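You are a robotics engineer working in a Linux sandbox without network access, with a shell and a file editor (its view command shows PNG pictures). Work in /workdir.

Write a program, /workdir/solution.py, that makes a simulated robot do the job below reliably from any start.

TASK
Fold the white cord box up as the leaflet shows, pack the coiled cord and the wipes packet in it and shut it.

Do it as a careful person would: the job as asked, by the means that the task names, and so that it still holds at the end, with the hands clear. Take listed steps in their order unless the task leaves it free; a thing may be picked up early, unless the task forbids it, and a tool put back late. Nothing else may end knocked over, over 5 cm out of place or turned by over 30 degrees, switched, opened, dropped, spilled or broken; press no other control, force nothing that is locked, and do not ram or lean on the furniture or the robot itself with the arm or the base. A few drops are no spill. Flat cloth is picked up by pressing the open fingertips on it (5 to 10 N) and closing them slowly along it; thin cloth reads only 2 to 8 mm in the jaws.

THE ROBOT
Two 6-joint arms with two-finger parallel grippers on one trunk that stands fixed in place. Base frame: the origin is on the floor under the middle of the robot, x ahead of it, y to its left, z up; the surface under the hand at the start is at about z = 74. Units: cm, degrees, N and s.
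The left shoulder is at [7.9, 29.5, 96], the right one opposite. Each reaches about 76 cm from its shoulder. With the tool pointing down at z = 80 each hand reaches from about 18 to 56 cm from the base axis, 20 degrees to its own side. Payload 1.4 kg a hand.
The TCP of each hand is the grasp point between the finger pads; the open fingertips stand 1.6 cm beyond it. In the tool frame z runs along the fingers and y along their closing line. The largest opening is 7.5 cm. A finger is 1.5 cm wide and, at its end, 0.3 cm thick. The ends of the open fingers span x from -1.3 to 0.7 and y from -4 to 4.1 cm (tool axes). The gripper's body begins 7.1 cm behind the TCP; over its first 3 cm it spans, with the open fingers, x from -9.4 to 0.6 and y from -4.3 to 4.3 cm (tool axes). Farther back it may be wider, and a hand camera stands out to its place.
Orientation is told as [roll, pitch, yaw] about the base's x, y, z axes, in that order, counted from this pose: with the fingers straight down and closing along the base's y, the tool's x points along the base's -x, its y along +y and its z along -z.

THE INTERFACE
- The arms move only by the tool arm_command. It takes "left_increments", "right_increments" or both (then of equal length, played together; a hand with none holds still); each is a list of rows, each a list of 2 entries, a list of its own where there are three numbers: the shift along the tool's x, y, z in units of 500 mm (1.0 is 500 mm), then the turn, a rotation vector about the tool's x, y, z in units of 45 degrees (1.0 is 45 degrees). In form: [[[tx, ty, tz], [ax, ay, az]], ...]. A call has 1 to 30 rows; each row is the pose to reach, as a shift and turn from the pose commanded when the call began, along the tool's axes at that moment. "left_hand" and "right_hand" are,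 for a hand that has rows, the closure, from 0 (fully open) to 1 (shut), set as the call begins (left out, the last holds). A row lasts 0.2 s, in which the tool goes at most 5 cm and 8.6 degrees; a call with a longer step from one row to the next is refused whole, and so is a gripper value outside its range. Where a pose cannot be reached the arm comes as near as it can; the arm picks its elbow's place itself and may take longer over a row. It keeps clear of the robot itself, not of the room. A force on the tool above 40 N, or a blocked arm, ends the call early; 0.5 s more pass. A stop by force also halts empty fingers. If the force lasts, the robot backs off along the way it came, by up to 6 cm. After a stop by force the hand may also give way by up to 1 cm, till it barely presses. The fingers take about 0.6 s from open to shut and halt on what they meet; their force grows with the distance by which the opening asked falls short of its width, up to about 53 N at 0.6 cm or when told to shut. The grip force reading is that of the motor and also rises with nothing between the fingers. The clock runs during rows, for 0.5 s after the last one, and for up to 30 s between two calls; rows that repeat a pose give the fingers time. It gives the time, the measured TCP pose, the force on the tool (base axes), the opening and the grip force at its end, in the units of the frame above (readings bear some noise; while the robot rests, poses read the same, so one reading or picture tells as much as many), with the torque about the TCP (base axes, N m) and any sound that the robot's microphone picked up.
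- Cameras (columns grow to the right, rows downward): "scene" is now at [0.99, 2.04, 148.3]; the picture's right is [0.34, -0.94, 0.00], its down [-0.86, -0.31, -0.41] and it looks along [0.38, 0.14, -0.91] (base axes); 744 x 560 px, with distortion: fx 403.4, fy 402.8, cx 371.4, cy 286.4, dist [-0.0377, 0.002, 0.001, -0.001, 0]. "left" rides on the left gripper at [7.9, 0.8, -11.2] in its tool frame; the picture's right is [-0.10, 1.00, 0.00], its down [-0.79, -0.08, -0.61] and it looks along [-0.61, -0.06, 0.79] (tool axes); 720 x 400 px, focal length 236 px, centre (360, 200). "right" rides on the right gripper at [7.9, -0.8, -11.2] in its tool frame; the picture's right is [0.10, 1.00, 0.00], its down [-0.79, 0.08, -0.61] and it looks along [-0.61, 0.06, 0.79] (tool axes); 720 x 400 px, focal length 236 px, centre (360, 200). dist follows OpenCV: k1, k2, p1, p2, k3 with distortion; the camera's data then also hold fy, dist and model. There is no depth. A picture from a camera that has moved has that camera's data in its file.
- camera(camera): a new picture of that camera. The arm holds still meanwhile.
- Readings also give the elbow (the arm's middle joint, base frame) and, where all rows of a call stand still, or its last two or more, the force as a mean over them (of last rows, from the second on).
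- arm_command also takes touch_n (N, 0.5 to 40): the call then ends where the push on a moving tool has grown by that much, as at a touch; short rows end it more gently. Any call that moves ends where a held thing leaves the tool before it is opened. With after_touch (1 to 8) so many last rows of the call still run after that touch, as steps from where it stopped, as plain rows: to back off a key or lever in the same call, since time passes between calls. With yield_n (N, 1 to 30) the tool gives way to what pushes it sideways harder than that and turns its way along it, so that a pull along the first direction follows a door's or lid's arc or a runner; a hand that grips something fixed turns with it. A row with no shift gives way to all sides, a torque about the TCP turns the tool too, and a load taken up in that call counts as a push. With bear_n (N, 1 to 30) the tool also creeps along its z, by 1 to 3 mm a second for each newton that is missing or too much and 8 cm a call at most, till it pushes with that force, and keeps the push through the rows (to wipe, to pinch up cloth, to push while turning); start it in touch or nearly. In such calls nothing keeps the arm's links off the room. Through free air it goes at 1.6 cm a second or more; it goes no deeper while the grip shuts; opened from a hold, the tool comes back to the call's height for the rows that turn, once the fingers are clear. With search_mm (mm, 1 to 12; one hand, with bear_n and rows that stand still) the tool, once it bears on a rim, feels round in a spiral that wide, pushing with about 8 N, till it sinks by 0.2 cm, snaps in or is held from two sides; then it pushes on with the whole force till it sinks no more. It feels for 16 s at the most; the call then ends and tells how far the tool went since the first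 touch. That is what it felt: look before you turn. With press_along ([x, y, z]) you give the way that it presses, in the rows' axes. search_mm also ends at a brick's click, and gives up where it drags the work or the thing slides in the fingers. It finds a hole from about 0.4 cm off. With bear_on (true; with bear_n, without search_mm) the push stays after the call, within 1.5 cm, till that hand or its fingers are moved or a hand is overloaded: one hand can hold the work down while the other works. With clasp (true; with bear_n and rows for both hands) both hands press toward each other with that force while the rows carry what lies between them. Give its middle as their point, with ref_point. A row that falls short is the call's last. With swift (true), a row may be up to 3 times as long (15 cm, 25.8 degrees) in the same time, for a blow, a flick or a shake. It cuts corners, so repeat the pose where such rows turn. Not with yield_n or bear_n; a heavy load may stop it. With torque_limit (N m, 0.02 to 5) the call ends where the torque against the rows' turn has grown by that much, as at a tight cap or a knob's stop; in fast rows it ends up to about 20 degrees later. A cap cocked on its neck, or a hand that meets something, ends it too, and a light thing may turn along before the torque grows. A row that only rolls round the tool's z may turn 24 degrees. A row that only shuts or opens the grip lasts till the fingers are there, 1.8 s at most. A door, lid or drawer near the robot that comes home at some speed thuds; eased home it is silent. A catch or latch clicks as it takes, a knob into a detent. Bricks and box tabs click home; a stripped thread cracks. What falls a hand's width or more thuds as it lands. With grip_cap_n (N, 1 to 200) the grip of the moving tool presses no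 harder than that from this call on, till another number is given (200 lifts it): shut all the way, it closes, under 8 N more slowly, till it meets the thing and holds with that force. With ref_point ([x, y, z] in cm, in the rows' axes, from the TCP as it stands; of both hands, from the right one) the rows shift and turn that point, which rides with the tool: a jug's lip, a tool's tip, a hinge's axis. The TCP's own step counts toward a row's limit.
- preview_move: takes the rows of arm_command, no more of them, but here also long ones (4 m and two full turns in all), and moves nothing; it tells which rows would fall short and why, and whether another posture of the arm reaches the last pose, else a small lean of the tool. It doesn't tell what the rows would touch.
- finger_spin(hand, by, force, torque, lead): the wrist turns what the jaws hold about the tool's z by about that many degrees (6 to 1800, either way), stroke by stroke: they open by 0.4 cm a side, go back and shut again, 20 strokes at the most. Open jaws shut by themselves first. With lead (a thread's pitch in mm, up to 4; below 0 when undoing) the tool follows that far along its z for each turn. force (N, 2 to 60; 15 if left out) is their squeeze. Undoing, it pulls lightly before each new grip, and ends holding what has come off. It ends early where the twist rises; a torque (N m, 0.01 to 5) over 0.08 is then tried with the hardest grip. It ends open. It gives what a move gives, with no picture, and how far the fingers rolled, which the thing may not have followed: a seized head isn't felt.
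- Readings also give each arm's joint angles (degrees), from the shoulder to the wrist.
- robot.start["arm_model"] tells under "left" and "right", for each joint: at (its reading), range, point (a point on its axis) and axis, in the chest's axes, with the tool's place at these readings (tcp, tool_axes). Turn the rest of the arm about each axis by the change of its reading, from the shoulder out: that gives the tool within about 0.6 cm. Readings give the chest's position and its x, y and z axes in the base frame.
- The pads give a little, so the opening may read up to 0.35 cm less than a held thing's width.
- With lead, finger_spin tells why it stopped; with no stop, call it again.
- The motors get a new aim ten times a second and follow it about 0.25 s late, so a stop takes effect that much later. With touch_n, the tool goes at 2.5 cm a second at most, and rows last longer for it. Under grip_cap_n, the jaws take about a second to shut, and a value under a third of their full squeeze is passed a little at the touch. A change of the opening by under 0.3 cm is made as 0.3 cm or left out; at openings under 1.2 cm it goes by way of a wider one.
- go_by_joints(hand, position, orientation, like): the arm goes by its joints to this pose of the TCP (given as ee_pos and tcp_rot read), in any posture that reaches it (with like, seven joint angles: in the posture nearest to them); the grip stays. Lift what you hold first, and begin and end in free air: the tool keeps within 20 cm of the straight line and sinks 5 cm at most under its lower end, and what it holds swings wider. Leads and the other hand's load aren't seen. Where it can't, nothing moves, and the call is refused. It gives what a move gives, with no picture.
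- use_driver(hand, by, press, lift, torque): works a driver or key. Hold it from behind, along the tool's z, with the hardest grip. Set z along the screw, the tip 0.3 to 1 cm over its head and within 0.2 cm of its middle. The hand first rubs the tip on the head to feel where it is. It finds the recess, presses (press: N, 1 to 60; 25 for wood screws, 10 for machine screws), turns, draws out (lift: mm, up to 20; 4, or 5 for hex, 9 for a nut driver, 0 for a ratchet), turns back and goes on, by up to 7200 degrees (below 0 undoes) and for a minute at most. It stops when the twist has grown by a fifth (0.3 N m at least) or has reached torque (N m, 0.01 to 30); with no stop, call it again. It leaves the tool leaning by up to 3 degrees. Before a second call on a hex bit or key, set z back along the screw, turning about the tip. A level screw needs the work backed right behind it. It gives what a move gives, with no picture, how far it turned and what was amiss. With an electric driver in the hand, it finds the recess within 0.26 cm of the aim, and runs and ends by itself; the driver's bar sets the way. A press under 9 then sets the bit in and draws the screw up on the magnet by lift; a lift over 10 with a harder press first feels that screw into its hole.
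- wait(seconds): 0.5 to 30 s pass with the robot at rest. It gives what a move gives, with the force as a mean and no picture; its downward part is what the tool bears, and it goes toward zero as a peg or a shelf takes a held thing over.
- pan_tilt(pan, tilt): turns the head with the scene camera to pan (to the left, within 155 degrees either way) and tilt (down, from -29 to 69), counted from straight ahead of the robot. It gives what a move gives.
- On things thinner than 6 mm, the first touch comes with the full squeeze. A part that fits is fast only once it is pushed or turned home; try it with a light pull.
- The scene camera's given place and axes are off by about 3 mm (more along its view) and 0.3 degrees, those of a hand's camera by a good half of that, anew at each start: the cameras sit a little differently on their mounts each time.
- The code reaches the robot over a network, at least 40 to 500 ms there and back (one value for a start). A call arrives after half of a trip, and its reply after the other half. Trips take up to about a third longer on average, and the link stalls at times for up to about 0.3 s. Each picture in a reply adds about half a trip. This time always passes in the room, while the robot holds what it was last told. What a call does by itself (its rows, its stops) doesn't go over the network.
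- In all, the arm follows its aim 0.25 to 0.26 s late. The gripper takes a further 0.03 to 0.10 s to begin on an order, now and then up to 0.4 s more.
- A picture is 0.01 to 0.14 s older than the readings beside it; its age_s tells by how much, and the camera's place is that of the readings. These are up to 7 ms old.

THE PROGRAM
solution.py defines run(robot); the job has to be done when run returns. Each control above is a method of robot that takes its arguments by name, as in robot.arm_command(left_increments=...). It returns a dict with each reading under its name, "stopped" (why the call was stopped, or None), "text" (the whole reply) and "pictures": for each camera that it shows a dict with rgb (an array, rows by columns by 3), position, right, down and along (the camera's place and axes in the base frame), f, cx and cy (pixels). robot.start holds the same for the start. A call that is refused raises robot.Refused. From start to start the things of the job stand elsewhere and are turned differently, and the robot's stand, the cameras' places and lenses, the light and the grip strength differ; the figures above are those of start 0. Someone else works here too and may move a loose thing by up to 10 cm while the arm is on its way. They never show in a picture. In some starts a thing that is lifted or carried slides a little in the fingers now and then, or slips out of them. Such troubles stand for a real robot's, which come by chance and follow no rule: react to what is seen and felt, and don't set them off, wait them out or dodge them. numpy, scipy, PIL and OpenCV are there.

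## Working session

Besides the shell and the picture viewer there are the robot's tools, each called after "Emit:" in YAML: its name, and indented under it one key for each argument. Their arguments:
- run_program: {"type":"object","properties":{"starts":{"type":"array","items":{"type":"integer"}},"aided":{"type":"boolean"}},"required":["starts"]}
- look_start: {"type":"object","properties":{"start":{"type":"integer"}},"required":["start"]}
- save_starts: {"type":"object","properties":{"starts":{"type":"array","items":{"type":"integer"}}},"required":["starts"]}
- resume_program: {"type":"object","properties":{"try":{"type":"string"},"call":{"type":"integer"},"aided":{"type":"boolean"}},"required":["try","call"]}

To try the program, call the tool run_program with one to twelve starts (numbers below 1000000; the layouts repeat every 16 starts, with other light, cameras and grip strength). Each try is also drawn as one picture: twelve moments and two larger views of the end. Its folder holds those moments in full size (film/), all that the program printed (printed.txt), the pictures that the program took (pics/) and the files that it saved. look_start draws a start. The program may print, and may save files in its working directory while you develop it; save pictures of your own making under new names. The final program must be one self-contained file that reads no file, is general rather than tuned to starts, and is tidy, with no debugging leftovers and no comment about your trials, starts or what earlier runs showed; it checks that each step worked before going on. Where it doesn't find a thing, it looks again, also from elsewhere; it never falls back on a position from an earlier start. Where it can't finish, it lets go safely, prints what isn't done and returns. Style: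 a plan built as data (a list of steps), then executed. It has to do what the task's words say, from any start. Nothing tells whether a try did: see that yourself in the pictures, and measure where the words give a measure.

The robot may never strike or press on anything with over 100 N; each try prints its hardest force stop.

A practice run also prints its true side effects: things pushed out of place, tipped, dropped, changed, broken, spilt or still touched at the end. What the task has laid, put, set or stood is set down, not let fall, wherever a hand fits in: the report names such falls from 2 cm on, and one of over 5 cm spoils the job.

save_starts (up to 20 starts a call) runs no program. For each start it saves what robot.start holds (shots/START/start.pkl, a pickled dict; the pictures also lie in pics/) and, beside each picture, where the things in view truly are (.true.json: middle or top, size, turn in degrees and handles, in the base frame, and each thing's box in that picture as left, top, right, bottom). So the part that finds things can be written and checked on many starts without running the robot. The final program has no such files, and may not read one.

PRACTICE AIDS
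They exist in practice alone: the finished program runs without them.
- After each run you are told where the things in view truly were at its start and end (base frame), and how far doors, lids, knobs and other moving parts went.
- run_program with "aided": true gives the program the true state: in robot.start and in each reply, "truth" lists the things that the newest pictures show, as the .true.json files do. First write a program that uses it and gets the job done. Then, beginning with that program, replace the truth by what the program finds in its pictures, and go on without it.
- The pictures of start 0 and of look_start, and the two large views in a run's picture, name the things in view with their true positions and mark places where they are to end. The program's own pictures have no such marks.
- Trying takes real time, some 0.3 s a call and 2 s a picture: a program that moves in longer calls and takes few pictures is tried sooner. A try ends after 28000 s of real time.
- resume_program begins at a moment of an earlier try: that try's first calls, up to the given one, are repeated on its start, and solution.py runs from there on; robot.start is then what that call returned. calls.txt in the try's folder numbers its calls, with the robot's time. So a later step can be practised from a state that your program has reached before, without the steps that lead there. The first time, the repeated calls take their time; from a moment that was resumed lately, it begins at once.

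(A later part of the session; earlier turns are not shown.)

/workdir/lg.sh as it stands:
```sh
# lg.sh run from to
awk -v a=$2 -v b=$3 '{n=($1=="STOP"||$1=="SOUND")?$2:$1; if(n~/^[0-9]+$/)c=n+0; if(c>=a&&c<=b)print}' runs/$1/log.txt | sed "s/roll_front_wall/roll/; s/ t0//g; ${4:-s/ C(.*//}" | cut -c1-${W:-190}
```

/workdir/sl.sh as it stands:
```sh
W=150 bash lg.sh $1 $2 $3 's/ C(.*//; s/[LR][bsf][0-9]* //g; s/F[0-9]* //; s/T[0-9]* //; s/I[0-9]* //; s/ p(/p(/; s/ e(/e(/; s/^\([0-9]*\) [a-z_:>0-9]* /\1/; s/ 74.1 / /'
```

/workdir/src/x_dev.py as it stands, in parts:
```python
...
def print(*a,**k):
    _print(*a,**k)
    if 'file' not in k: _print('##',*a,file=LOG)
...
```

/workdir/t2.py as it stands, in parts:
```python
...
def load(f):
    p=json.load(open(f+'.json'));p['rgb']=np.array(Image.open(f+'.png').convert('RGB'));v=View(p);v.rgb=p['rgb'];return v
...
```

```bash
cd /workdir && for s in 12 8; do echo == $s; grep -n "==== step 19" runs/066_start$s/log.txt | head -2; done; bash sl.sh 066_start12 555 622 | cut -c1-120 | awk 'NR%1==0' | head -75
```

```text
== 12
543:==== step 19 shut the lid call 535 t 1492
605:==== step 19 shut the lid call 595 t 1648
== 8
551:==== step 19 shut the lid call 540 t 1552
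555 l(-0.1 -0.6 11.6)e(-0.1 -0.0 -0.2)p(-1 2 -3) w3.52 | B90 D39 Lw90 Rw88 P111 | 33.4 2.7 y90.0
556 l(-0.1 -1.8 10.0)e(-0.1 -0.0 -0.2)p(-1 2 -3) w3.70 | B88 D53 Lw90 Rw88 P109 | 33.4 2.7 y90.0
557 l(-0.1 -2.1 8.8)e(-0.1 -0.1 -0.2)p(-1 2 -3) w3.70 | B83 D67 Lw90 Rw88 P107 | 33.4 2.7 y90.0
558 l(-0.1 -2.1 8.8)e(-0.1 -0.1 -0.2)p(-0 2 -2) w3.68 | B83 D67 Lw90 Rw88 P106 | 33.4 2.7 y90.0
559 l(-0.0 -2.2 8.3)e(-0.0 -0.2 0.5)p(-0 2 -2) w4.03 | B84 D69 Lw90 Rw88 P102 | 33.4 2.7 y90.0
560 l(-0.0 -2.3 7.9)e(-0.0 -0.3 0.0)p(-0 2 -2) w4.03 | B84 D72 Lw90 Rw88 P100 | 33.4 2.7 y90.0
561 l(0.1 -2.3 7.8)e(0.1 -0.3 -0.0)p(-0 2 -2) w4.03 | B84 D72 Lw90 Rw88 P100 | 33.4 2.7 y90.0
562 l(-0.0 -1.9 7.7)e(-0.0 0.1 -0.1)p(-0 3 -3) w4.03 | B85 D73 Lw90 Rw88 P112 | 33.4 2.7 y90.0
563 l(-0.1 -1.7 7.2)e(-0.1 0.2 0.3)p(-0 3 -3) w4.46 | B85 D73 Lw90 Rw88 P113 | 33.4 2.7 y90.0
564 l(-0.1 -1.9 6.8)e(-0.1 0.0 -0.1)p(0 2 -4) w4.46 | B85 D76 Lw90 Rw88 P112 | 33.4 2.7 y90.0
565 l(-0.0 -2.0 6.0)e(-0.0 -0.2 -0.1)p(0 2 -4) w5.29 | B86 D81 Lw89 Rw88 P103 | 33.4 2.7 y90.0
566 l(-0.2 -1.7 6.3)e(-0.2 1.5 0.1)p(0 0 -4) w7.20 | B86 D84 Lw89 Rw88 P92 | 33.4 2.7 y90.0
567 r(-3.5 5.8 5.3)e(-0.0 -0.1 0.2)p(0 0 0) w0.00 | B86 D84 Lw89 Rw88 P92 | 33.4 2.7 y90.0
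568 r(-2.8 12.7 9.4)e(0.7 0.0 0.1)p(0 0 0) w0.00 | B86 D84 Lw89 Rw88 P92 | 33.4 2.7 y90.0
569 r(-2.5 37.6 24.1)e(0.7 -0.5 -0.2)p(0 0 0) w0.00 | B86 D84 Lw89 Rw88 P92 | 33.4 2.7 y90.0
570 l(-0.2 -1.8 6.4)e(-0.2 1.5 0.2)p(0 0 0) w7.20 | B86 D83 Lw89 Rw88 P92 | 33.4 2.7 y90.0
571 l(0.6 -3.1 8.9)e(0.6 0.2 -0.1)p(0 0 0) w7.20 | B86 D83 Lw89 Rw88 P92 | 33.4 2.7 y90.0
572 l(0.0 -2.3 8.7)e(0.0 0.2 -0.3)p(0 0 0) w0.00 | B86 D83 Lw89 Rw88 P92 | 33.4 2.7 y90.0
573 l(0.0 -2.5 9.0)e(0.0 0.0 0.0)p(0 0 0) w0.00 | B86 D83 Lw89 Rw88 P92 | 33.4 2.7 y90.0
574 l(-0.1 -2.6 6.7)e(-0.1 0.2 0.2)p(0 0 0) w0.00 | B86 D83 Lw89 Rw88 P92 | 33.4 2.7 y90.0
575 l(-0.1 -2.7 6.7)e(-0.1 0.1 0.2)p(0 -1 -1) w0.00 | B86 D84 Lw89 Rw88 P92 | 33.4 2.7 y90.0
576 l(-0.1 -2.7 6.7)e(-0.1 0.1 0.2)p(0 -1 -2) w0.00 | B87 D83 Lw89 Rw88 P93 | 33.4 2.7 y90.0
577 l(-0.1 -2.8 6.6)e(-0.1 0.0 0.1)p(0 -2 -3) w0.00 | B87 D83 Lw89 Rw88 P93 | 33.4 2.7 y90.0
578 l(-0.1 -2.7 6.6)e(-0.1 0.1 0.1)p(0 -2 -4) w0.00 | B87 D83 Lw89 Rw87 P94 | 33.4 2.7 y90.0
579 l(-0.1 -2.8 6.6)e(-0.1 -0.0 1.0)p(0 -2 -4) w0.00 | B88 D82 Lw89 Rw87 P94 | 33.4 2.7 y90.0
580 l(-0.1 -2.9 6.5)e(-0.1 -0.1 0.9)p(1 -4 -8) w0.00 | B88 D82 Lw89 Rw87 P95 | 33.4 2.7 y90.0
581 l(-0.1 -2.9 6.4)e(-0.1 -0.1 0.8)p(1 -5 -11) w0.00 | B89 D81 Lw89 Rw87 P96 | 33.4 2.7 y90.0
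582 l(-0.1 -2.9 6.4)e(-0.1 -0.1 0.8)p(1 -4 -11) w0.00 | B90 D81 Lw89 Rw87 P96 | 33.4 2.7 y90.0
583 l(-0.1 -3.0 6.4)e(-0.1 -0.2 0.8)p(1 -4 -11) w0.00 | B90 D80 Lw89 Rw87 P97 | 33.4 2.7 y90.0
584 l(-0.1 -3.0 6.4)e(-0.1 -0.2 1.6)p(1 -4 -11) w0.00 | B90 D80 Lw89 Rw87 P97 | 33.4 2.7 y90.0
585 l(-0.1 -3.0 6.4)e(-0.1 -0.2 1.6)p(1 -4 -11) w0.00 | B91 D80 Lw89 Rw87 P97 | 33.4 2.7 y90.0
586 l(-0.1 -3.0 6.3)e(-0.1 -0.2 1.5)p(0 -4 -11) w0.00 | B91 D80 Lw89 Rw87 P97 | 33.4 2.7 y90.0
587 l(-0.1 -3.0 6.3)e(-0.1 -0.2 1.5)p(0 -3 -12) w0.00 | B91 D80 Lw89 Rw87 P97 | 33.4 2.7 y90.0
588 l(-0.1 -3.1 6.3)e(-0.1 -0.3 1.5)p(0 -3 -12) w0.00 | B91 D80 Lw89 Rw87 P97 | 33.4 2.7 y90.2
590 l(-0.1 -3.1 6.5)e(-0.1 -0.3 1.7)p(0 0 0) w0.00 | B90 D80 Lw89 Rw87 P97 | 33.4 2.6 y90.0
591 l(0.0 -2.7 7.6)e(0.0 0.1 -0.4)p(0 0 0) w0.00 | B86 D83 Lw89 Rw87 P92 | 33.4 2.6 y90.0
592 l(-2.8 32.0 24.4)e(0.4 0.1 0.1)p(0 0 0) w0.00 | B86 D83 Lw89 | 33.4 2.6 y90.0
594 LOC 33.3 3.2 y90.1 B91 D78 Lw88 Rw90 P93 || T82 B86 D83 Lw89 P92 | 33.4 2.6 y90.0
## Could not shut the lid: the lid stands open.
595 l(-3.1 31.9 24.2)e(0.1 0.1 -0.1)p(0 0 0) w0.00 r(-3.3 38.2 24.3) e(0.1 0.0 -0.1) p(0 0 0) w0.00 | B86 D83 Lw89 P92 |
==== end 19 False B86 D83 Lw89 P92 | 33.4 2.6 y90.0
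##   at call 595 B86 D83 Lw89 P92 | 33.4 2.6 y90.0
==== step 19 shut the lid call 595 t 1648
596 LOC 33.2 3.2 y90.1 B92 D78 Lw88 Rw90 P93 || T82 B86 D83 Lw89 P92 | 33.4 2.6 y90.0
597 l(-0.3 -2.3 8.9)e(-0.3 0.2 -0.1)p(0 0 0) w0.00 | B86 D83 Lw89 Rw87 P92 | 33.4 2.6 y90.0
598 l(0.3 -2.7 9.0)e(0.3 -0.2 0.0)p(0 0 0) w0.00 | B86 D83 Lw89 Rw87 P92 | 33.4 2.6 y90.0
599 l(-0.2 -2.4 8.8)e(-0.2 0.1 -0.2)p(0 0 0) w0.00 | B86 D83 Lw89 Rw87 P92 | 33.4 2.6 y90.0
600 l(-0.2 -2.3 8.9)e(-0.2 0.2 -0.1)p(0 0 0) w0.00 | B86 D83 Lw89 Rw87 P92 | 33.4 2.6 y90.0
601 l(-0.1 -2.4 9.0)e(-0.1 0.1 -0.0)p(0 0 0) w0.00 | B86 D83 Lw89 Rw87 P92 | 33.4 2.6 y90.0
602 l(-0.1 -2.7 6.7)e(-0.1 0.1 0.2)p(0 0 0) w0.00 | B86 D83 Lw89 Rw87 P92 | 33.4 2.6 y90.0
603 l(-0.1 -2.8 6.7)e(-0.1 0.0 0.2)p(0 -0 -1) w0.00 | B86 D83 Lw89 Rw87 P92 | 33.4 2.6 y90.0
604 l(-0.1 -2.8 6.6)e(-0.1 0.0 0.1)p(0 -1 -2) w0.00 | B86 D83 Lw89 Rw87 P92 | 33.4 2.6 y90.0
605 l(-0.1 -2.8 6.6)e(-0.1 0.0 0.1)p(0 -1 -3) w0.00 | B87 D83 Lw89 Rw87 P93 | 33.4 2.6 y90.0
606 l(-0.1 -2.8 6.6)e(-0.1 0.0 0.1)p(0 -2 -4) w0.00 | B87 D83 Lw89 Rw87 P93 | 33.4 2.6 y90.0
607 l(-0.1 -2.8 6.5)e(-0.1 -0.0 0.9)p(0 -2 -4) w0.00 | B87 D83 Lw89 Rw87 P93 | 33.4 2.6 y90.0
608 l(-0.1 -2.9 6.4)e(-0.1 -0.1 0.8)p(1 -3 -8) w0.00 | B88 D83 Lw89 Rw87 P94 | 33.4 2.6 y90.0
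609 l(-0.1 -2.9 6.4)e(-0.1 -0.1 0.8)p(1 -4 -11) w0.00 | B88 D82 Lw89 Rw87 P94 | 33.4 2.6 y90.2
610 l(-0.1 -3.0 6.4)e(-0.1 -0.2 0.8)p(1 -4 -11) w0.00 | B89 D82 Lw89 Rw87 P95 | 33.4 2.6 y90.2
611 l(-0.1 -3.0 6.4)e(-0.1 -0.2 0.8)p(1 -4 -11) w0.00 | B89 D81 Lw89 Rw87 P95 | 33.4 2.6 y90.2
612 l(-0.1 -3.0 6.4)e(-0.1 -0.2 1.6)p(1 -4 -11) w0.00 | B89 D81 Lw89 Rw87 P96 | 33.4 2.6 y90.2
613 l(-0.1 -3.1 6.3)e(-0.1 -0.3 1.5)p(1 -4 -11) w0.00 | B90 D81 Lw89 Rw87 P96 | 33.4 2.5 y90.2
614 l(-0.1 -3.1 6.3)e(-0.1 -0.3 1.5)p(1 -3 -11) w0.00 | B90 D80 Lw89 Rw87 P97 | 33.4 2.5 y90.2
615 l(-0.1 -3.1 6.3)e(-0.1 -0.3 1.5)p(1 -3 -12) w0.00 | B90 D80 Lw89 Rw87 P97 | 33.4 2.5 y90.0
616 l(-0.1 -3.1 6.3)e(-0.1 -0.3 1.5)p(0 -3 -12) w0.00 | B90 D80 Lw89 Rw87 P97 | 33.4 2.5 y90.0
618 l(-0.1 -3.2 6.5)e(-0.1 -0.4 1.7)p(0 0 0) w0.00 | B90 D80 Lw89 Rw87 P97 | 33.4 2.5 y90.2
619 l(0.1 -2.8 7.8)e(0.1 0.0 -0.2)p(0 0 0) w0.00 | B86 D83 Lw89 Rw87 P92 | 33.4 2.5 y90.2
620 l(-2.6 31.9 24.2)e(0.6 0.1 -0.1)p(0 0 0) w0.00 | B86 D83 Lw89 P92 | 33.4 2.5 y90.0
622 LOC 33.2 3.1 y90.1 B91 D78 Lw88 Rw90 P93 || T82 B86 D83 Lw89 P92 | 33.4 2.5 y90.0
## Could not shut the lid: the lid stands open.
```

```bash
cd /workdir && grep -n "CORD_\|WIPES_" src/d_see.py | head; python3 - <<'E'
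import json
for t in json.load(open('shots/12/pics/000_scene.true.json'))['things']:
    if t['name'] in('coiled cord','wipes packet','white cord box inside'): print(t)
E
for s in 3 8 11 12 15 10; do echo == $s; grep "put_down\|release" runs/066_start$s/log.txt | grep "pack" | sed 's/roll_front_wall/roll/; s/ t0//g; s/[LR][bsfw][0-9]* //g; s/F[0-9]* T[0-9]* I[0-9]* //' | grep -v "aside\|rise" | awk '{k=$2; if(k!=p&&l)print l; p=k; l=$0} END{print l}' | cut -c1-200 | grep -v "settle" | tail -7; done; ls runs/066_start12/pics | tail -22
```

```text
7:CORD_RADIUS, CORD_WALL = 3.8, 1.6           # of the coil's middle line, and its thickness
8:WIPES_SIZE = np.array([7.0, 4.2, 1.7])
206:    teal = view.from_above(view.teal, lift + CORD_WALL / 2)
208:    ring = np.abs(np.hypot(*np.meshgrid(cells, cells)) - CORD_RADIUS) < CORD_WALL / 2
213:    near = (np.linalg.norm(MAP - middle, axis=2) < CORD_RADIUS + CORD_WALL) & (teal > 0.2)
215:    centre = least_squares(lambda c: (np.linalg.norm(points - c, axis=1) - CORD_RADIUS) * weights, middle[:2]).x
234:    corners = np.array([(x, y, z) for x in (-0.5, 0.5) for y in (-0.5, 0.5) for z in (0, 1)]) * WIPES_SIZE
{'name': 'coiled cord', 'centre': [42.6, 23.3, 74.8], 'size': [9.2, 9.2, 1.6], 'yaw': 98.0, 'tilt': 0, 'foot_top_z': [74.0, 75.6], 'box': [248, 243, 288, 279]}
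{'name': 'white cord box inside', 'top': [33.1, 5.1, 74.3], 'size': [14.1, 8.8], 'yaw': -98.0}
{'name': 'wipes packet', 'centre': [34.7, -21.9, 74.8], 'size': [7.0, 4.2, 1.7], 'yaw': 41.0, 'tilt': 0, 'foot_top_z': [74.0, 75.7], 'box': [449, 273, 487, 308]}
== 3
513 pack:1503>put_down:1474  l(-1.0 0.7 7.2) e(-0.2 0.1 -0.4) p(0 0 0) w1.48 | B41 | 32.6 3.3 74.1 y90.2 C(35.2 3.2 81.8 y157 t1) W(53.0 -17.8 74.8 y-180)
515 pack:1503>put_down:1476  l(-0.7 0.7 7.6) e(0.1 0.1 0.0) p(0 0 0) w1.48 | B41 | 32.6 3.3 74.1 y90.2 C(35.4 3.1 82.3 y157 t1) W(53.0 -17.8 74.8 y-180)
516 pack:1503>put_down:1477  l(-1.1 0.9 0.5) e(-0.3 0.3 -0.1) p(0 0 0) w1.48 | B41 | 32.6 3.3 74.1 y90.2 C(35.2 3.3 75.2 y157) W(53.0 -17.8 74.8 y-180)
517 pack:1503>put_down>release:1483  l(-1.0 0.7 0.4) e(-0.2 0.1 -0.2) p(0 0 0) w2.58 | B41 | 32.6 3.3 74.1 y90.2 C(35.3 3.2 75.1 y157) W(53.0 -17.8 74.8 y-180)
568 pack:1503>put_down:1474  r(-4.8 0.2 7.8) e(-0.0 -0.1 0.0) p(0 0 0) w4.10 | B41 P52 | 32.6 3.3 74.1 y90.1 C(35.3 3.2 75.1 y157) W(27.7 3.0 82.4 y-90 t1)
569 pack:1503>put_down:1477  r(-4.9 0.2 0.9) e(-0.1 -0.1 0.1) p(0 0 0) w4.10 | B41 P52 | 32.6 3.3 74.1 y90.1 C(35.3 3.2 75.1 y157) W(27.8 3.1 75.5 y-90 t1)
570 pack:1503>put_down>release:1483  r(-4.7 0.1 0.8) e(0.0 -0.2 0.0) p(0 0 0) w5.21 | B41 P52 | 32.1 3.2 74.1 y89.3 C(35.7 3.2 75.1 y157) W(27.4 3.1 75.1 y-90)
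== 8
514 pack:1503>put_down:1474  l(-1.2 0.6 7.1) e(-0.4 -0.0 -0.5) p(0 0 0) w1.46 | B38 D3 P53 | 33.3 2.0 74.1 y89.6 C(35.8 2.2 81.8 y-13) W(52.4 -6.0 74.8 y2)
516 pack:1503>put_down:1476  l(-0.9 0.7 7.7) e(-0.1 0.1 0.1) p(0 0 0) w1.46 | B38 D3 P53 | 33.3 2.0 74.1 y89.6 C(36.1 2.3 82.4 y-12) W(52.4 -6.0 74.8 y2)
517 pack:1503>put_down:1477  l(-1.1 1.0 0.5) e(-0.3 0.4 -0.1) p(0 0 0) w1.46 | B38 D3 P53 | 33.3 2.0 74.1 y89.6 C(36.0 2.6 75.2 y-12) W(52.4 -6.0 74.8 y2)
518 pack:1503>put_down>release:1483  l(-0.9 0.8 0.4) e(-0.1 0.2 -0.2) p(0 0 0) w2.57 | B38 D3 P53 | 33.3 2.0 74.1 y89.6 C(36.1 2.5 75.1 y-12) W(52.4 -6.0 74.8 y2)
535 pack:1503>put_down:1474  r(-4.9 0.4 7.7) e(-0.1 0.1 -0.0) p(0 0 0) w4.11 | B38 D3 P53 | 33.3 2.0 74.1 y89.6 C(36.1 2.5 75.1 y-12) W(28.5 1.5 82.5 y90)
536 pack:1503>put_down:1477  r(-5.0 0.4 0.7) e(-0.2 0.1 -0.1) p(0 0 0) w4.11 | B38 D3 P53 | 33.3 2.0 74.1 y89.6 C(36.1 2.5 75.1 y-12) W(28.5 1.6 75.4 y90)
537 pack:1503>put_down>release:1483  r(-4.8 0.1 0.6) e(-0.1 -0.2 -0.1) p(0 0 0) w5.20 | B37 D2 P53 | 33.0 1.9 74.1 y88.6 C(36.3 2.4 75.1 y-13) W(28.3 1.7 75.1 y89)
== 11
545 pack:1503>put_down:1474  l(-1.0 0.5 7.3) e(-0.2 -0.1 -0.3) p(0 0 0) w1.44 | B40 | 33.6 1.9 74.1 y89.2 C(36.3 2.1 82.0 y-15 t1) W(53.1 -23.1 74.8 y179)
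546 pack:1503>put_down:1476  l(-0.8 0.7 7.6) e(-0.0 0.1 0.0) p(0 0 0) w1.44 | B40 | 33.6 1.9 74.1 y89.2 C(36.4 2.3 82.4 y-16 t1) W(53.1 -23.1 74.8 y179)
547 pack:1503>put_down:1477  l(-1.0 0.8 0.4) e(-0.2 0.2 -0.2) p(0 0 0) w1.44 | B40 | 33.6 1.9 74.1 y89.2 C(36.3 2.4 75.2 y-16 t1) W(53.1 -23.1 74.8 y179)
548 pack:1503>put_down>release:1483  l(-0.8 0.6 0.3) e(0.0 0.0 -0.3) p(0 0 0) w2.63 | B40 | 33.6 1.9 74.1 y89.2 C(36.5 2.2 75.1 y-16) W(53.1 -23.1 74.8 y179)
565 pack:1503>put_down:1474  r(-4.8 0.2 7.8) e(-0.1 -0.1 0.0) p(0 0 0) w4.14 | B40 P53 | 33.6 1.9 74.1 y89.2 C(36.5 2.2 75.1 y-16) W(29.0 1.9 82.5 y-91)
566 pack:1503>put_down:1477  r(-5.0 0.4 0.7) e(-0.3 0.1 -0.0) p(0 0 0) w4.14 | B40 P53 | 33.6 1.9 74.1 y89.2 C(36.5 2.2 75.1 y-16) W(28.9 1.8 75.4 y-91 t1)
567 pack:1503>put_down>release:1483  r(-4.8 0.1 0.7) e(-0.0 -0.2 -0.1) p(0 0 0) w5.22 | B40 P53 | 33.4 1.8 74.1 y88.5 C(37.3 2.3 75.1 y-15) W(28.9 2.0 75.1 y-92)
== 12
508 pack:1503>put_down:1476  l(-0.8 0.7 7.6) e(0.0 0.1 -0.0) p(0 0 0) w1.45 | B40 | 33.5 2.8 74.1 y90.0 C(36.3 3.2 82.1 y-13 t1) W(53.3 -18.4 74.8 y0)
509 pack:1503>put_down:1477  l(-1.0 1.0 0.5) e(-0.2 0.4 -0.1) p(0 0 0) w1.45 | B40 | 33.5 2.8 74.1 y90.0 C(36.1 3.5 75.1 y-13 t1) W(53.3 -18.4 74.8 y0)
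510 pack:1503>put_down>release:1483  l(-0.9 0.8 0.4) e(-0.1 0.2 -0.2) p(0 0 0) w2.65 | B40 | 33.5 2.8 74.1 y90.0 C(36.2 3.4 75.1 y-13) W(53.3 -18.4 74.8 y0)
527 pack:1503>put_down:1474  r(-5.0 0.3 8.0) e(-0.2 -0.0 0.2) p(0 0 0) w4.12 | B40 P53 | 33.5 2.8 74.1 y90.0 C(36.2 3.4 75.1 y-13) W(28.9 2.8 82.1 y91 t3)
530 pack:1503>put_down:1476  r(-4.8 0.3 7.8) e(-0.0 -0.0 0.1) p(0 0 0) w4.12 | B40 P53 | 33.5 2.8 74.1 y90.0 C(36.2 3.4 75.1 y-13) W(29.1 2.8 81.9 y91 t3)
531 pack:1503>put_down:1477  r(-5.1 0.5 1.0) e(-0.3 0.2 0.3) p(0 0 0) w4.14 | B40 P53 | 33.5 2.8 74.1 y90.0 C(36.2 3.4 75.1 y-13) W(28.9 2.6 75.2 y91 t1)
532 pack:1503>put_down>release:1483  r(-4.8 0.2 0.8) e(-0.1 -0.1 0.0) p(0 0 0) w5.22 | B40 P53 | 33.4 2.8 74.1 y89.9 C(37.2 3.5 75.1 y-12) W(28.8 2.6 75.1 y91)
== 15
593 pack:1503>put_down:1476  l(-0.8 0.6 7.7) e(0.0 -0.0 0.1) p(0 0 0) w1.34 | B35 D4 | 32.8 3.0 74.1 y90.0 C(35.7 3.5 82.5 y162 t1) W(52.6 -22.2 74.8 y0)
594 pack:1503>put_down:1477  l(-1.1 0.9 0.9) e(-0.3 0.3 0.3) p(0 0 0) w1.34 | B35 D4 | 32.8 3.0 74.1 y90.0 C(35.5 3.8 75.7 y162 t1) W(52.6 -22.2 74.8 y0)
595 pack:1503>put_down>release:1483  l(-1.0 0.8 0.8) e(-0.2 0.2 0.2) p(0 0 0) w2.64 | B35 D4 | 32.8 3.0 74.1 y90.0 C(35.6 3.6 75.1 y162) W(52.6 -22.2 74.8 y0)
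617 pack:1503>put_down:1474  r(-4.8 0.3 7.3) e(-0.1 0.0 -0.4) p(0 0 0) w4.12 | B35 D4 P49 | 32.8 3.0 74.1 y90.0 C(35.6 3.6 75.1 y162) W(27.8 2.5 82.1 y91)
619 pack:1503>put_down:1476  r(-4.8 0.3 7.7) e(-0.0 -0.0 -0.1) p(0 0 0) w4.12 | B35 D4 P49 | 32.8 3.0 74.1 y90.0 C(35.6 3.6 75.1 y162) W(27.9 2.5 82.4 y90 t1)
620 pack:1503>put_down:1477  r(-4.8 0.4 0.6) e(-0.1 0.1 -0.2) p(0 0 0) w4.12 | B35 D4 P49 | 32.8 3.0 74.1 y89.9 C(35.6 3.6 75.1 y162) W(27.9 2.4 75.3 y91)
621 pack:1503>put_down>release:1483  r(-4.7 0.3 0.5) e(0.1 -0.0 -0.3) p(0 0 0) w5.21 | B34 D4 P49 | 32.4 2.7 74.1 y88.2 C(36.2 3.3 75.1 y159) W(27.6 2.3 75.1 y90)
== 10
591 pack:1503>put_down:1476  l(-0.8 0.6 7.6) e(-0.0 -0.0 0.0) p(0 0 0) w1.47 | B35 | 33.4 3.2 74.1 y89.6 C(36.1 3.1 82.2 y158) W(53.1 -27.5 74.8 y0)
592 pack:1503>put_down:1477  l(-1.0 0.8 0.5) e(-0.2 0.2 -0.1) p(0 0 0) w1.47 | B35 | 33.4 3.2 74.1 y89.6 C(36.0 3.3 75.1 y158) W(53.1 -27.5 74.8 y0)
593 pack:1503>put_down>release:1483  l(-0.8 0.5 0.4) e(-0.0 -0.1 -0.2) p(0 0 0) w2.57 | B35 | 33.4 3.2 74.1 y89.6 C(36.1 3.2 75.1 y158) W(53.1 -27.5 74.8 y0)
614 pack:1503>put_down:1474  r(-4.9 0.1 7.8) e(-0.1 -0.2 0.0) p(0 0 0) w4.11 | B35 P53 | 33.4 3.2 74.1 y89.6 C(36.1 3.2 75.1 y158) W(28.6 3.0 82.6 y90 t1)
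615 pack:1503>put_down:1476  r(-4.7 0.2 7.9) e(0.0 -0.1 0.1) p(0 0 0) w4.11 | B35 P53 | 33.4 3.2 74.1 y89.6 C(36.1 3.2 75.1 y158) W(28.7 2.9 82.6 y89)
616 pack:1503>put_down:1477  r(-5.0 0.5 0.7) e(-0.3 0.2 -0.0) p(0 0 0) w4.11 | B35 P53 | 33.4 3.2 74.1 y89.6 C(36.1 3.2 75.1 y158) W(28.6 2.6 75.5 y89)
617 pack:1503>put_down>release:1483  r(-4.9 0.3 0.6) e(-0.1 0.0 -0.1) p(0 0 0) w5.21 | B35 P53 | 33.1 3.0 74.1 y88.2 C(36.6 3.2 75.1 y158) W(28.3 2.7 75.1 y88)
564_scene.json
564_scene.png
573_scene.json
573_scene.png
574_scene.json
574_scene.png
576_scene.json
576_scene.png
633_scene.json
633_scene.png
635_scene.json
635_scene.png
661_scene.json
661_scene.png
663_scene.json
663_scene.png
686_scene.json
686_scene.png
688_scene.json
688_scene.png
712_scene.json
712_scene.png
```

```bash
cd /workdir && for s in 1 13; do echo == $s; a=$(grep -m1 "==== step 17" runs/066_start$s/log.txt | awk '{print $(NF-2)}'); W=170 bash lg.sh 066_start$s $((a-1)) $((a+22)) 's/ C(.*//; s/[LR][bsfw][0-9]* //g; s/F[0-9]* T[0-9]* I[0-9]* //; s/pack:[0-9]*>//; s/arrange:[0-9]*>//' | head -30; done
```

```text
== 1
512 fold_flap:1234>confirm>aside:943  l(-5.2 42.1 24.9) e(-0.0 0.2 0.5) p(0 0 0) w3.02 r(-8.2 27.8 24.6) e(0.7 -0.2 0.2) p(0 0 0) w0.00 | P53 | 36.9 -6.5 74.1 y92.6
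513 LOC 37.4 -6.5 y92.6 B38 D0 P55 || F90 T81 I98 P53 | 36.9 -6.5 74.1 y92.7
==== end 16 True P53 | 36.9 -6.5 74.1 y92.7
==== step 17 pack the cord call 513 t 1398
514 LOC 37.4 -6.5 y92.6 B38 D0 P55 || F90 T81 I98 P53 | 36.9 -6.5 74.1 y92.7
515 slide_box:1407>take_wall>approach:947  r(-0.5 6.3 7.9) e(-0.5 0.3 -0.1) p(0 0 0) w4.00 | B38 | 36.9 -6.5 74.1 y92.5
516 LOC 37.4 -6.5 y92.8 B37 D1 P55 || F90 T81 I98 B38 | 36.9 -6.5 74.1 y92.5
517 slide_box>take_wall:970  r(-0.7 6.2 2.1) e(-0.7 0.2 0.1) p(0 0 0) w4.00 | B38 | 36.9 -6.5 74.1 y92.5
518 slide_box>take_wall:971  r(0.3 6.0 2.0) e(0.3 0.0 -0.0) p(0 0 0) w4.00 | B38 | 36.9 -6.5 74.1 y92.5
519 slide_box>take_wall:971  r(-0.3 6.0 2.0) e(-0.3 0.1 0.0) p(0 0 0) w4.00 | B38 | 36.9 -6.5 74.1 y92.5
520 slide_box>take_wall:971  r(-0.2 6.0 2.1) e(-0.2 0.0 0.1) p(0 0 0) w4.00 | B38 | 36.9 -6.5 74.1 y92.5
521 slide_box>take_wall:971  r(-0.2 6.0 1.9) e(-0.2 0.0 -0.1) p(0 0 0) w4.00 | B38 | 36.9 -6.5 74.1 y92.5
522 slide_box>take_wall:972  r(-0.2 6.0 1.9) e(-0.2 0.0 -0.1) p(0 0 0) w0.90 | B38 | 36.8 -6.5 74.2 y93.1
523 slide_box>take_wall:972  r(-0.2 6.0 1.9) e(-0.2 0.0 -0.1) p(0 0 0) w0.90 | B38 | 36.8 -6.5 74.1 y93.1
524 slide_box:1408  r(-4.1 -4.0 2.4) e(-0.2 0.1 0.0) p(0 0 0) w0.90 | B38 P53 | 32.7 3.3 74.5 y90.0
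525 slide_box:1409  r(-4.0 -4.1 2.2) e(-0.2 -0.0 0.2) p(0 0 0) w0.90 | B38 P53 | 32.8 3.4 74.4 y89.6
526 slide_box:1410  r(-3.9 -4.2 2.1) e(-0.1 -0.1 0.1) p(0 0 0) w3.51 | B38 P53 | 32.8 3.4 74.1 y89.6
527 aside>rise:930  r(0.2 5.6 7.9) e(0.2 -0.3 -0.1) p(0 0 0) w3.51 | B38 P53 | 32.8 3.4 74.1 y89.6
528 aside:943  r(-2.9 38.3 24.3) e(0.5 -0.0 -0.0) p(0 0 0) w3.51 | F90 T81 B38 P53 | 32.8 3.4 74.1 y89.5
529 LOC 33.2 3.3 y90.0 B38 D0 P53 || T81 B38 P53 | 32.8 3.4 74.1 y89.1
530 pick_up:1451  l(12.8 34.0 7.3) e(-0.5 0.0 -0.0) p(0 0 0) w4.00 | B38 P53 | 32.8 3.4 74.1 y89.5
532 THING cord 47.3 41.4 y-7 ||  32.8 3.4 74.1 y89.5
533 pick_up:1459  l(12.9 34.3 3.2) e(-0.7 -0.1 -0.1) p(0 0 0) w4.00 | B38 P53 | 32.8 3.4 74.1 y89.5
534 pick_up:1460  l(13.7 34.3 3.1) e(0.2 -0.0 -0.2) p(0 0 0) w4.00 | B38 P53 | 32.8 3.4 74.1 y89.5
535 pick_up:1460  l(13.4 34.2 3.2) e(-0.2 -0.1 -0.1) p(0 0 0) w4.00 | B38 P53 | 32.8 3.4 74.1 y89.5
== 13
483 fold_flap:1234>confirm>aside:943  l(-6.7 41.0 24.5) e(0.0 0.2 0.2) p(0 0 0) w3.00 r(-8.4 29.2 24.3) e(0.4 0.0 -0.0) p(0 0 0) w0.00 | P53 | 37.9 -6.0 74.1 y91.8
484 LOC 38.0 -5.6 y91.5 B46 D-3 P55 || F89 T83 P53 | 37.9 -6.0 74.1 y91.8
==== end 16 True F89 T83 P53 | 37.9 -6.0 74.1 y91.8
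==== step 17 pack the cord call 484 t 1484
485 LOC 38.0 -5.6 y91.5 B46 D-2 P55 || F89 T83 P53 | 37.9 -6.0 74.1 y91.8
486 slide_box:1407>take_wall>approach:947  r(-0.1 5.9 7.9) e(-0.1 -0.1 -0.1) p(0 0 0) w3.99 | B44 | 37.9 -6.0 74.1 y91.5
487 LOC 38.1 -5.5 y91.6 B47 D-3 P55 || F89 T83 I96 B44 | 37.9 -6.0 74.1 y91.5
488 slide_box>take_wall:970  r(-0.5 6.1 2.0) e(-0.5 0.2 0.0) p(0 0 0) w3.99 | B44 | 37.9 -6.0 74.1 y91.5
489 slide_box>take_wall:971  r(0.3 5.9 1.9) e(0.3 -0.1 -0.1) p(0 0 0) w3.99 | B44 | 37.9 -6.0 74.1 y91.5
490 slide_box>take_wall:971  r(0.1 5.9 2.1) e(0.1 -0.1 0.1) p(0 0 0) w3.99 | B44 | 37.9 -6.0 74.1 y91.5
491 slide_box>take_wall:972  r(0.0 5.9 2.1) e(0.0 -0.1 0.1) p(0 0 0) w0.91 | B44 | 37.9 -5.9 74.2 y91.8
492 slide_box>take_wall:972  r(0.0 5.9 2.1) e(0.0 -0.1 0.1) p(0 0 0) w0.91 | B44 | 37.9 -5.9 74.2 y92.0
493 slide_box:1408  r(-5.3 -2.6 2.2) e(-0.3 0.1 -0.1) p(0 0 0) w0.91 | B44 P53 | 32.5 2.3 74.3 y90.4
494 slide_box:1409  r(-5.3 -2.7 2.1) e(-0.3 0.0 0.1) p(0 0 0) w0.91 | B44 P53 | 32.5 2.4 74.2 y90.0
495 slide_box:1410  r(-4.9 -3.0 2.0) e(0.0 -0.3 -0.0) p(0 0 0) w3.50 | B43 P53 | 32.6 2.4 74.1 y90.0
496 aside>rise:930  r(0.1 5.7 7.8) e(0.1 -0.2 -0.2) p(0 0 0) w3.50 | B43 P53 | 32.6 2.4 74.1 y90.0
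497 aside:943  r(-2.6 38.2 24.2) e(0.4 0.2 -0.2) p(0 0 0) w3.50 | T83 B43 P53 | 32.6 2.4 74.1 y90.0
498 LOC 32.7 2.8 y90.0 B45 D-1 P55 || B43 P53 | 32.6 2.4 74.1 y90.0
499 pick_up:1451  l(15.2 34.1 7.2) e(-0.2 0.0 -0.1) p(0 0 0) w3.99 | B43 P53 | 32.6 2.4 74.1 y90.0
501 THING cord 48.9 40.8 y-7 ||  32.6 2.4 74.1 y90.0
502 pick_up:1459  l(14.9 34.1 3.1) e(-0.8 -0.0 -0.2) p(0 0 0) w3.99 | B43 P53 | 32.6 2.4 74.1 y90.0
503 pick_up:1460  l(16.0 34.3 3.3) e(0.3 0.1 -0.0) p(0 0 0) w3.99 | B43 P53 | 32.6 2.4 74.1 y90.0
504 pick_up:1460  l(15.7 34.2 3.3) e(-0.0 -0.0 0.0) p(0 0 0) w3.99 | B43 P53 | 32.6 2.4 74.1 y90.0
505 pick_up:1461  l(15.4 34.2 0.5) e(-0.3 -0.0 0.2) p(0 0 0) w3.99 | B43 P53 | 32.6 2.4 74.1 y90.0
506 pick_up:1462  l(15.5 34.4 0.4) e(-0.2 0.2 0.1) p(0 0 0) w1.52 | B43 P53 | 32.6 2.4 74.1 y90.0
```

```bash
cd /workdir && sed -n 1,268p src/d_see.py
```

```text
# ---------------------------------------------------------------- pictures

CELL = 0.4                                  # cm, of the map of the table
MAP = np.stack(np.meshgrid(np.arange(0, 90, CELL), np.arange(-60, 70, CELL), [TABLE_Z], indexing="ij"), -1)[:, :, 0]
CORD_RADIUS, CORD_WALL = 3.8, 1.6           # of the coil's middle line, and its thickness
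WIPES_SIZE = np.array([7.0, 4.2, 1.7])


def on_map(polygons):
    """Which cells of the map these polygons cover."""
    covered = np.zeros(MAP.shape[:2], np.uint8)
    for polygon in polygons:
        cells = (np.asarray(polygon)[:, 1::-1] - MAP[0, 0, 1::-1]) / CELL
        cv2.fillPoly(covered, [np.round(cells * 16).astype(np.int32)], 1, shift=4)
    return covered > 0


def look_up(cells, points):
    """A map's values at these points."""
    return map_coordinates(cells, np.moveaxis((points[..., :2] - MAP[0, 0, :2]) / CELL, -1, 0), order=1, mode="nearest")


def distance_to(cells):
    return cv2.distanceTransform((~cells).astype(np.uint8), cv2.DIST_L2, 5) * CELL


def blobs(mask):
    """The connected parts of a mask, largest first."""
    _, labels, stats, _ = cv2.connectedComponentsWithStats(mask.astype(np.uint8))
    return (labels == 1 + i for i in np.argsort(-stats[1:, cv2.CC_STAT_AREA]))


class View:
    """A picture, its camera, and what its pixels look like beside the brown of the mat."""

    def __init__(self, picture):
        axes = np.array([picture["right"], picture["down"], picture["along"]], float).T
        self.pose = pose(picture["position"], Rotation.from_matrix(axes).as_matrix())
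        self.focal = np.array([picture["f"], picture.get("fy", picture["f"])], float)
        self.centre = np.array([picture["cx"], picture["cy"]], float)
        self.dist = np.array(picture.get("dist", np.zeros(5)), float)
        image = np.asarray(picture["rgb"], np.float32) + 2
        smooth = cv2.GaussianBlur(image, (0, 0), 0.8)
        self.size = np.array(image.shape[1::-1])
        brown = self.find_brown(smooth)
        self.grey = (image[..., 1:] / brown[1:]).mean(axis=2)
        red, green, blue = (smooth / brown).transpose(2, 0, 1)
        bright, cold, greenish = (red + green + blue) / 3, np.log(blue / red), np.log(green / red)
        self.mat = (cold < 0.18) & (bright > 0.25) & (bright < 1.55)
        self.white = (cold > 0.15) & (cold < 0.6) & (bright > 1.1)
        self.teal = (greenish > 0.55) & (cold - greenish < 0.33) & (green > 0.6)
        self.blue = (cold > 0.8) & (cold - greenish > 0.42) & (blue > 0.6)
        self.bluish = (cold > 0.62) & (cold - greenish > 0.33) & (blue > 0.6)

    def find_brown(self, image):
        """The colour of the warmest tenth of what the picture shows of the table in front of the robot."""
        pixels = np.mgrid[2:self.size[0]:4, 2:self.size[1]:4].reshape(2, -1).T
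        x, y, _ = self.shadow(apply(self.pose, 100 * np.c_[(pixels - self.centre) / self.focal, np.ones(len(pixels))])).T
        columns, rows = pixels[(x > 20) & (x < 62) & (np.abs(y - 5) < 42)].T
        if len(rows) < 50:
            raise Failure("the camera does not face the table")
        colours = image[rows, columns]
        warmth = np.log(colours[:, 0] / colours[:, 2]) * (colours[:, 0] > 60)
        return np.median(colours[np.abs(warmth - np.percentile(warmth, 92)) < 0.08], axis=0)

    def distort(self, x, y):
        k1, k2, p1, p2, k3 = self.dist
        r = np.minimum(x * x + y * y, 4.0)
        gain = 1 + r * (k1 + r * (k2 + r * k3))
        return x * gain + 2 * p1 * x * y + p2 * (r + 2 * x * x), y * gain + p1 * (r + 2 * y * y) + 2 * p2 * x * y

    def project(self, points, camera=None):
        local = apply(inverse(self.pose if camera is None else camera), points)
        depth = np.maximum(local[..., 2], 0.5)
        return np.stack(self.distort(local[..., 0] / depth, local[..., 1] / depth), -1) * self.focal + self.centre

    def shadow(self, points):
        """The points of the table that these points hide."""
        eye = self.pose[:3, 3]
        return eye + (points - eye) * ((TABLE_Z - eye[2]) / np.minimum(points[:, 2] - eye[2], -1))[:, None]

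    def sample(self, image, pixels):
        return map_coordinates(image.view(np.uint8) if image.dtype == bool else image,
                               [pixels[..., 1], pixels[..., 0]], output=np.float32, order=1)

    def from_above(self, image, height=0.0):
        """An image laid out on the map, as if all that it shows were this high over the table."""
        return self.sample(image, self.project(MAP + (0, 0, height)))

    def inside(self, pixels):
        return ((pixels > 1) & (pixels < self.size - 2)).all(axis=-1)

    def find_edges(self, pixels, normals, ridge, reach):
        """Along each normal, the step from white to the mat or, close by, to anything dark: (offset in pixels, found)."""
        offsets = np.arange(-reach - 5, reach + 5.01, 0.5)
        line = pixels[:, None] + normals[:, None] * offsets[None, :, None]
        grey, white, mat = self.sample(self.grey, line), self.sample(self.white, line) > 0.5, self.sample(self.mat, line) > 0.5
        beyond = np.where(ridge[:, None], reach < 7, mat[:, 16:-4] | (reach < 7) & (grey[:, 16:-4] < 0.9))
        drop = (grey[:, 8:-12] - grey[:, 12:-8]) * white[:, 5:-15] * beyond * self.inside(line)[:, 10:-10]
        best = drop.argmax(axis=1)
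        rows = np.arange(len(best))
        window = best[:, None] + np.arange(5, 16)
        slope = np.maximum(-np.diff(grey[rows[:, None], window], axis=1), 0) ** 2 + 1e-9
        offset = (slope * (offsets[window[:, :-1]] + 0.25)).sum(axis=1) / slope.sum(axis=1)
        return offset, drop[rows, best] > np.where(ridge, 0.3, 0.2)


def edge_normals(drawn):
    pixels, along, outside = drawn
    along = along - pixels
    normals = np.c_[along[:, 1], -along[:, 0]] / (np.linalg.norm(along, axis=1)[:, None] + 1e-9)
    return normals * np.sign(((outside - pixels) * normals).sum(axis=1))[:, None]


def fit_edges(view, draw, ridge, spread, reaches):
    """Fit parameters x (prior: 0 +- spread) so that the pixels draw(x) lie on the card's edges; gives x and its covariance."""
    x = np.zeros(len(spread))
    for reach in reaches:
        drawn = draw(x)
        normals = edge_normals(drawn)
        offsets, found = view.find_edges(drawn[0], normals, ridge, reach)
        slopes = 50 * np.array([((draw(x + nudge)[0] - drawn[0]) * normals).sum(axis=1)[found] for nudge in np.diag(spread / 50)]).T
        offsets, step = offsets[found], np.zeros(len(x))
        for noise in max(0.5, reach / 4) * np.array([3, 2, 1.5, 1, 1, 1]):
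            weights = 1 / (noise ** 2 + (offsets - slopes @ step) ** 2)
            covariance = np.linalg.inv(slopes.T @ (slopes * weights[:, None]) + np.eye(len(x)))
            step = covariance @ (slopes.T @ (weights * offsets) - x / spread)
        x = x + step * spread
    return x, covariance * np.outer(spread, spread)


def support(view, drawn, ridge):
    """How many of the drawn edge points the picture bears out, and how many it belies."""
    normals = edge_normals(drawn)
    offset, found = view.find_edges(drawn[0], normals, ridge, 2)
    missing = (view.sample(view.mat, drawn[0] - 3 * normals) > 0.5) & (view.sample(view.mat, drawn[0] - 5 * normals) > 0.5)
    return int((found & (np.abs(offset) < 1.3)).sum()), int((missing & ~found).sum())


def track_box(view, box, angles):
    """Refine the box's pose and the angles of its folds: (score, pose, angles), or None if the picture belies them."""
    names = list(angles)
    spread = np.array([1.0, 1.0, 4.0] + [4.0] * len(names))
    for reaches in ((12, 6, 3), (3, 2)):
        outline = Outline(box, angles, view.pose[:3, 3])

        def state(x):
            return box @ flat_pose(*x[:3]), {name: angles[name] + change for name, change in zip(names, x[3:])}
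        x, covariance = fit_edges(view, lambda x: view.project(outline.points(*state(x))), outline.ridge, spread, reaches)
        box, angles = state(x)
    borne, belied = support(view, view.project(outline.points(box, angles)), outline.ridge)
    sure = (np.sqrt(np.diag(covariance)[:3]) < (0.1, 0.1, 0.6)).all()
    return (borne - 2 * belied, box, angles) if sure and borne > max(35, 6 * belied, 0.4 * len(outline.ridge)) else None


def best_of(tracks):
    return max(filter(None, tracks), key=lambda track: track[0], default=None)


def scan_fold(view, box, angles, name):
    """The angle of one fold that fits the picture best."""
    family = [name]
    for other, panel in PANELS.items():
        if panel[0] in family:
            family.append(other)

    def score(angle):
        tried = {**angles, name: angle}
        outline = Outline(box, tried, view.pose[:3, 3], family)
        if not len(outline.ridge):
            return 0
        borne, belied = support(view, view.project(outline.points(box, tried)), outline.ridge)
        return borne - belied
    tried = np.arange(-12, 103, 2)
    return float(tried[np.argmax(np.convolve([score(angle) for angle in tried], (1, 2, 1), "same"))])


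def camera_lift(view, blank):
    """How much higher the camera is than it is said to be, going by the known size of the flat blank."""
    outline = Outline(blank, {}, view.pose[:3, 3])
    return fit_edges(view, lambda x: view.project(outline.points(blank @ flat_pose(*x[:3]), {}), up(x[3]) @ view.pose),
                     outline.ridge, np.array([1, 1, 3, 0.6]), (3, 2, 2))[0][3]


def search_box(view, angles, near, yaws):
    """Look for the box all over the table. near: a place from which to reckon how it looks."""
    evidence = view.from_above(view.white) - view.from_above(view.mat)
    half = int(32 / CELL)
    evidence = np.pad(evidence, half)
    row, column = np.round((np.asarray(near) - MAP[0, 0, :2]) / CELL).astype(int)
    found = []
    for yaw in yaws:
        shape = on_map(view.shadow(corners) for corners in panel_corners(flat_pose(*MAP[row, column, :2], yaw, TABLE_Z), angles))
        pattern = np.pad(np.where(shape, 1.0, -3.0 * (distance_to(shape) < 1.5)), half)
        scores = cv2.matchTemplate(evidence, pattern[row:row + 2 * half + 1, column:column + 2 * half + 1].astype(np.float32), cv2.TM_CCORR)
        scores[(MAP[..., 0] < 15) | (MAP[..., 0] > 62) | (np.abs(MAP[..., 1]) > 45)] = 0
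        found.append((scores.max(), yaw, MAP[np.unravel_index(scores.argmax(), scores.shape)]))
    found.sort(key=lambda entry: -entry[0])
    return best_of(track_box(view, flat_pose(x, y, yaw, z), angles) for _, yaw, (x, y, z) in found[:3])


def find_cord(view, lift=0.0):
    """The coil's pose (first axis across its two plugs), or None. lift: the height of what it lies on."""
    teal = view.from_above(view.teal, lift + CORD_WALL / 2)
    cells = np.arange(-15, 16) * CELL
    ring = np.abs(np.hypot(*np.meshgrid(cells, cells)) - CORD_RADIUS) < CORD_WALL / 2
    share = cv2.filter2D(teal, -1, np.where(ring, 1.0, -0.5) / ring.sum(), borderType=cv2.BORDER_CONSTANT)
    if share.max() < 0.3:
        return None
    middle = MAP[np.unravel_index(share.argmax(), share.shape)]
    near = (np.linalg.norm(MAP - middle, axis=2) < CORD_RADIUS + CORD_WALL) & (teal > 0.2)
    points, weights = MAP[near][:, :2], np.sqrt(teal[near])
    centre = least_squares(lambda c: (np.linalg.norm(points - c, axis=1) - CORD_RADIUS) * weights, middle[:2]).x
    around = np.exp(2j * np.pi * np.arange(60) / 60)
    inside = np.c_[centre + 2.3 * np.c_[around.real, around.imag], np.full(60, TABLE_Z + lift + 0.6)]
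    plugs = np.clip(view.sample(view.grey * ~view.teal, view.project(inside)) - 1.1, 0, 0.6)
    return flat_pose(*centre, np.degrees(np.angle((plugs * around ** 2).sum())) / 2, TABLE_Z + lift)


def find_wipes(view, allowed, lift=0.0):
    """The packet's pose (first axis along it), or None. allowed: the cells of the map where it may lie."""
    blue = (view.from_above(view.blue, lift + 1) > 0.4) & allowed
    blob = next(blobs(distance_to(blue) < 1), None)
    if blob is None or (blob & blue).sum() * CELL ** 2 < 2.5:
        return None
    middle = MAP[blob & blue].mean(axis=0)
    around = view.project(middle + np.array([(x, y, z) for x in (-8, 8) for y in (-8, 8) for z in (0, 3)]))
    (left, top), (right, bottom) = np.maximum(around.min(axis=0), 0).astype(int), around.max(axis=0).astype(int)
    window = np.s_[top:bottom, left:right]
    evidence = cv2.resize((2.0 * view.blue[window] + 0.6 * view.white[window] - view.mat[window] + 0.15).astype(np.float32),
                          None, fx=2, fy=2)
    corners = np.array([(x, y, z) for x in (-0.5, 0.5) for y in (-0.5, 0.5) for z in (0, 1)]) * WIPES_SIZE

    def score(x):
        pixels = (view.project(apply(flat_pose(*x, TABLE_Z + lift), corners)) - (left, top)) * 2 + 0.5
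        mask = np.zeros(evidence.shape, np.uint8)
        cv2.fillConvexPoly(mask, cv2.convexHull(np.round(pixels * 16).astype(np.int32)), 1, shift=4)
        return float(evidence[mask > 0].sum())
    best = max(((middle[0] + dx, middle[1] + dy, yaw) for dx in (-1.5, 0, 1.5) for dy in (-1.5, 0, 1.5)
                for yaw in range(0, 180, 15)), key=score)
    for size in (1, 1, 0.5, 0.5, 0.25, 0.25, 0.12, 0.12, 0.06):
        best = max((np.add(best, np.multiply(move, (size, size, 12 * size))) for move in product((0, -1, 1), repeat=3)), key=score)
    return flat_pose(*best, TABLE_Z + lift)


def find_mat(view):
    """The cells of the map where bare mat is seen."""
    mat = ((view.from_above(view.mat) > 0.5) & (MAP[..., 0] > 15)).astype(np.uint8)
    mat = cv2.morphologyEx(cv2.morphologyEx(mat, cv2.MORPH_OPEN, np.ones((3, 3))), cv2.MORPH_CLOSE, np.ones((4, 4)))
    parts = [blob for blob in blobs(mat) if blob.sum() * CELL ** 2 > 60]
    if not parts:
        raise Failure("the mat is not to be seen")
    return np.any(parts, axis=0)


class Table:
    """The bounds of the mat, and how far ahead of the robot it is free."""

    def __init__(self, view, blank):
        mat = find_mat(view)
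        x, y = MAP[mat][:, :2].T
        self.near, self.right = np.percentile(x, 0.3), np.percentile(y, 0.3)
        clear = mat | (distance_to(on_map(panel_corners(blank, {}))) < 0.5)
        ends = np.where(clear, MAP[..., 0], 0).max(axis=0)
        self.far = np.percentile(ends[(MAP[0, :, 1] > -12) & (MAP[0, :, 1] < 25)], 5)
        self.cells = distance_to(on_map([cv2.convexHull(MAP[clear][:, :2].astype(np.float32))[:, 0]])) < 1
```

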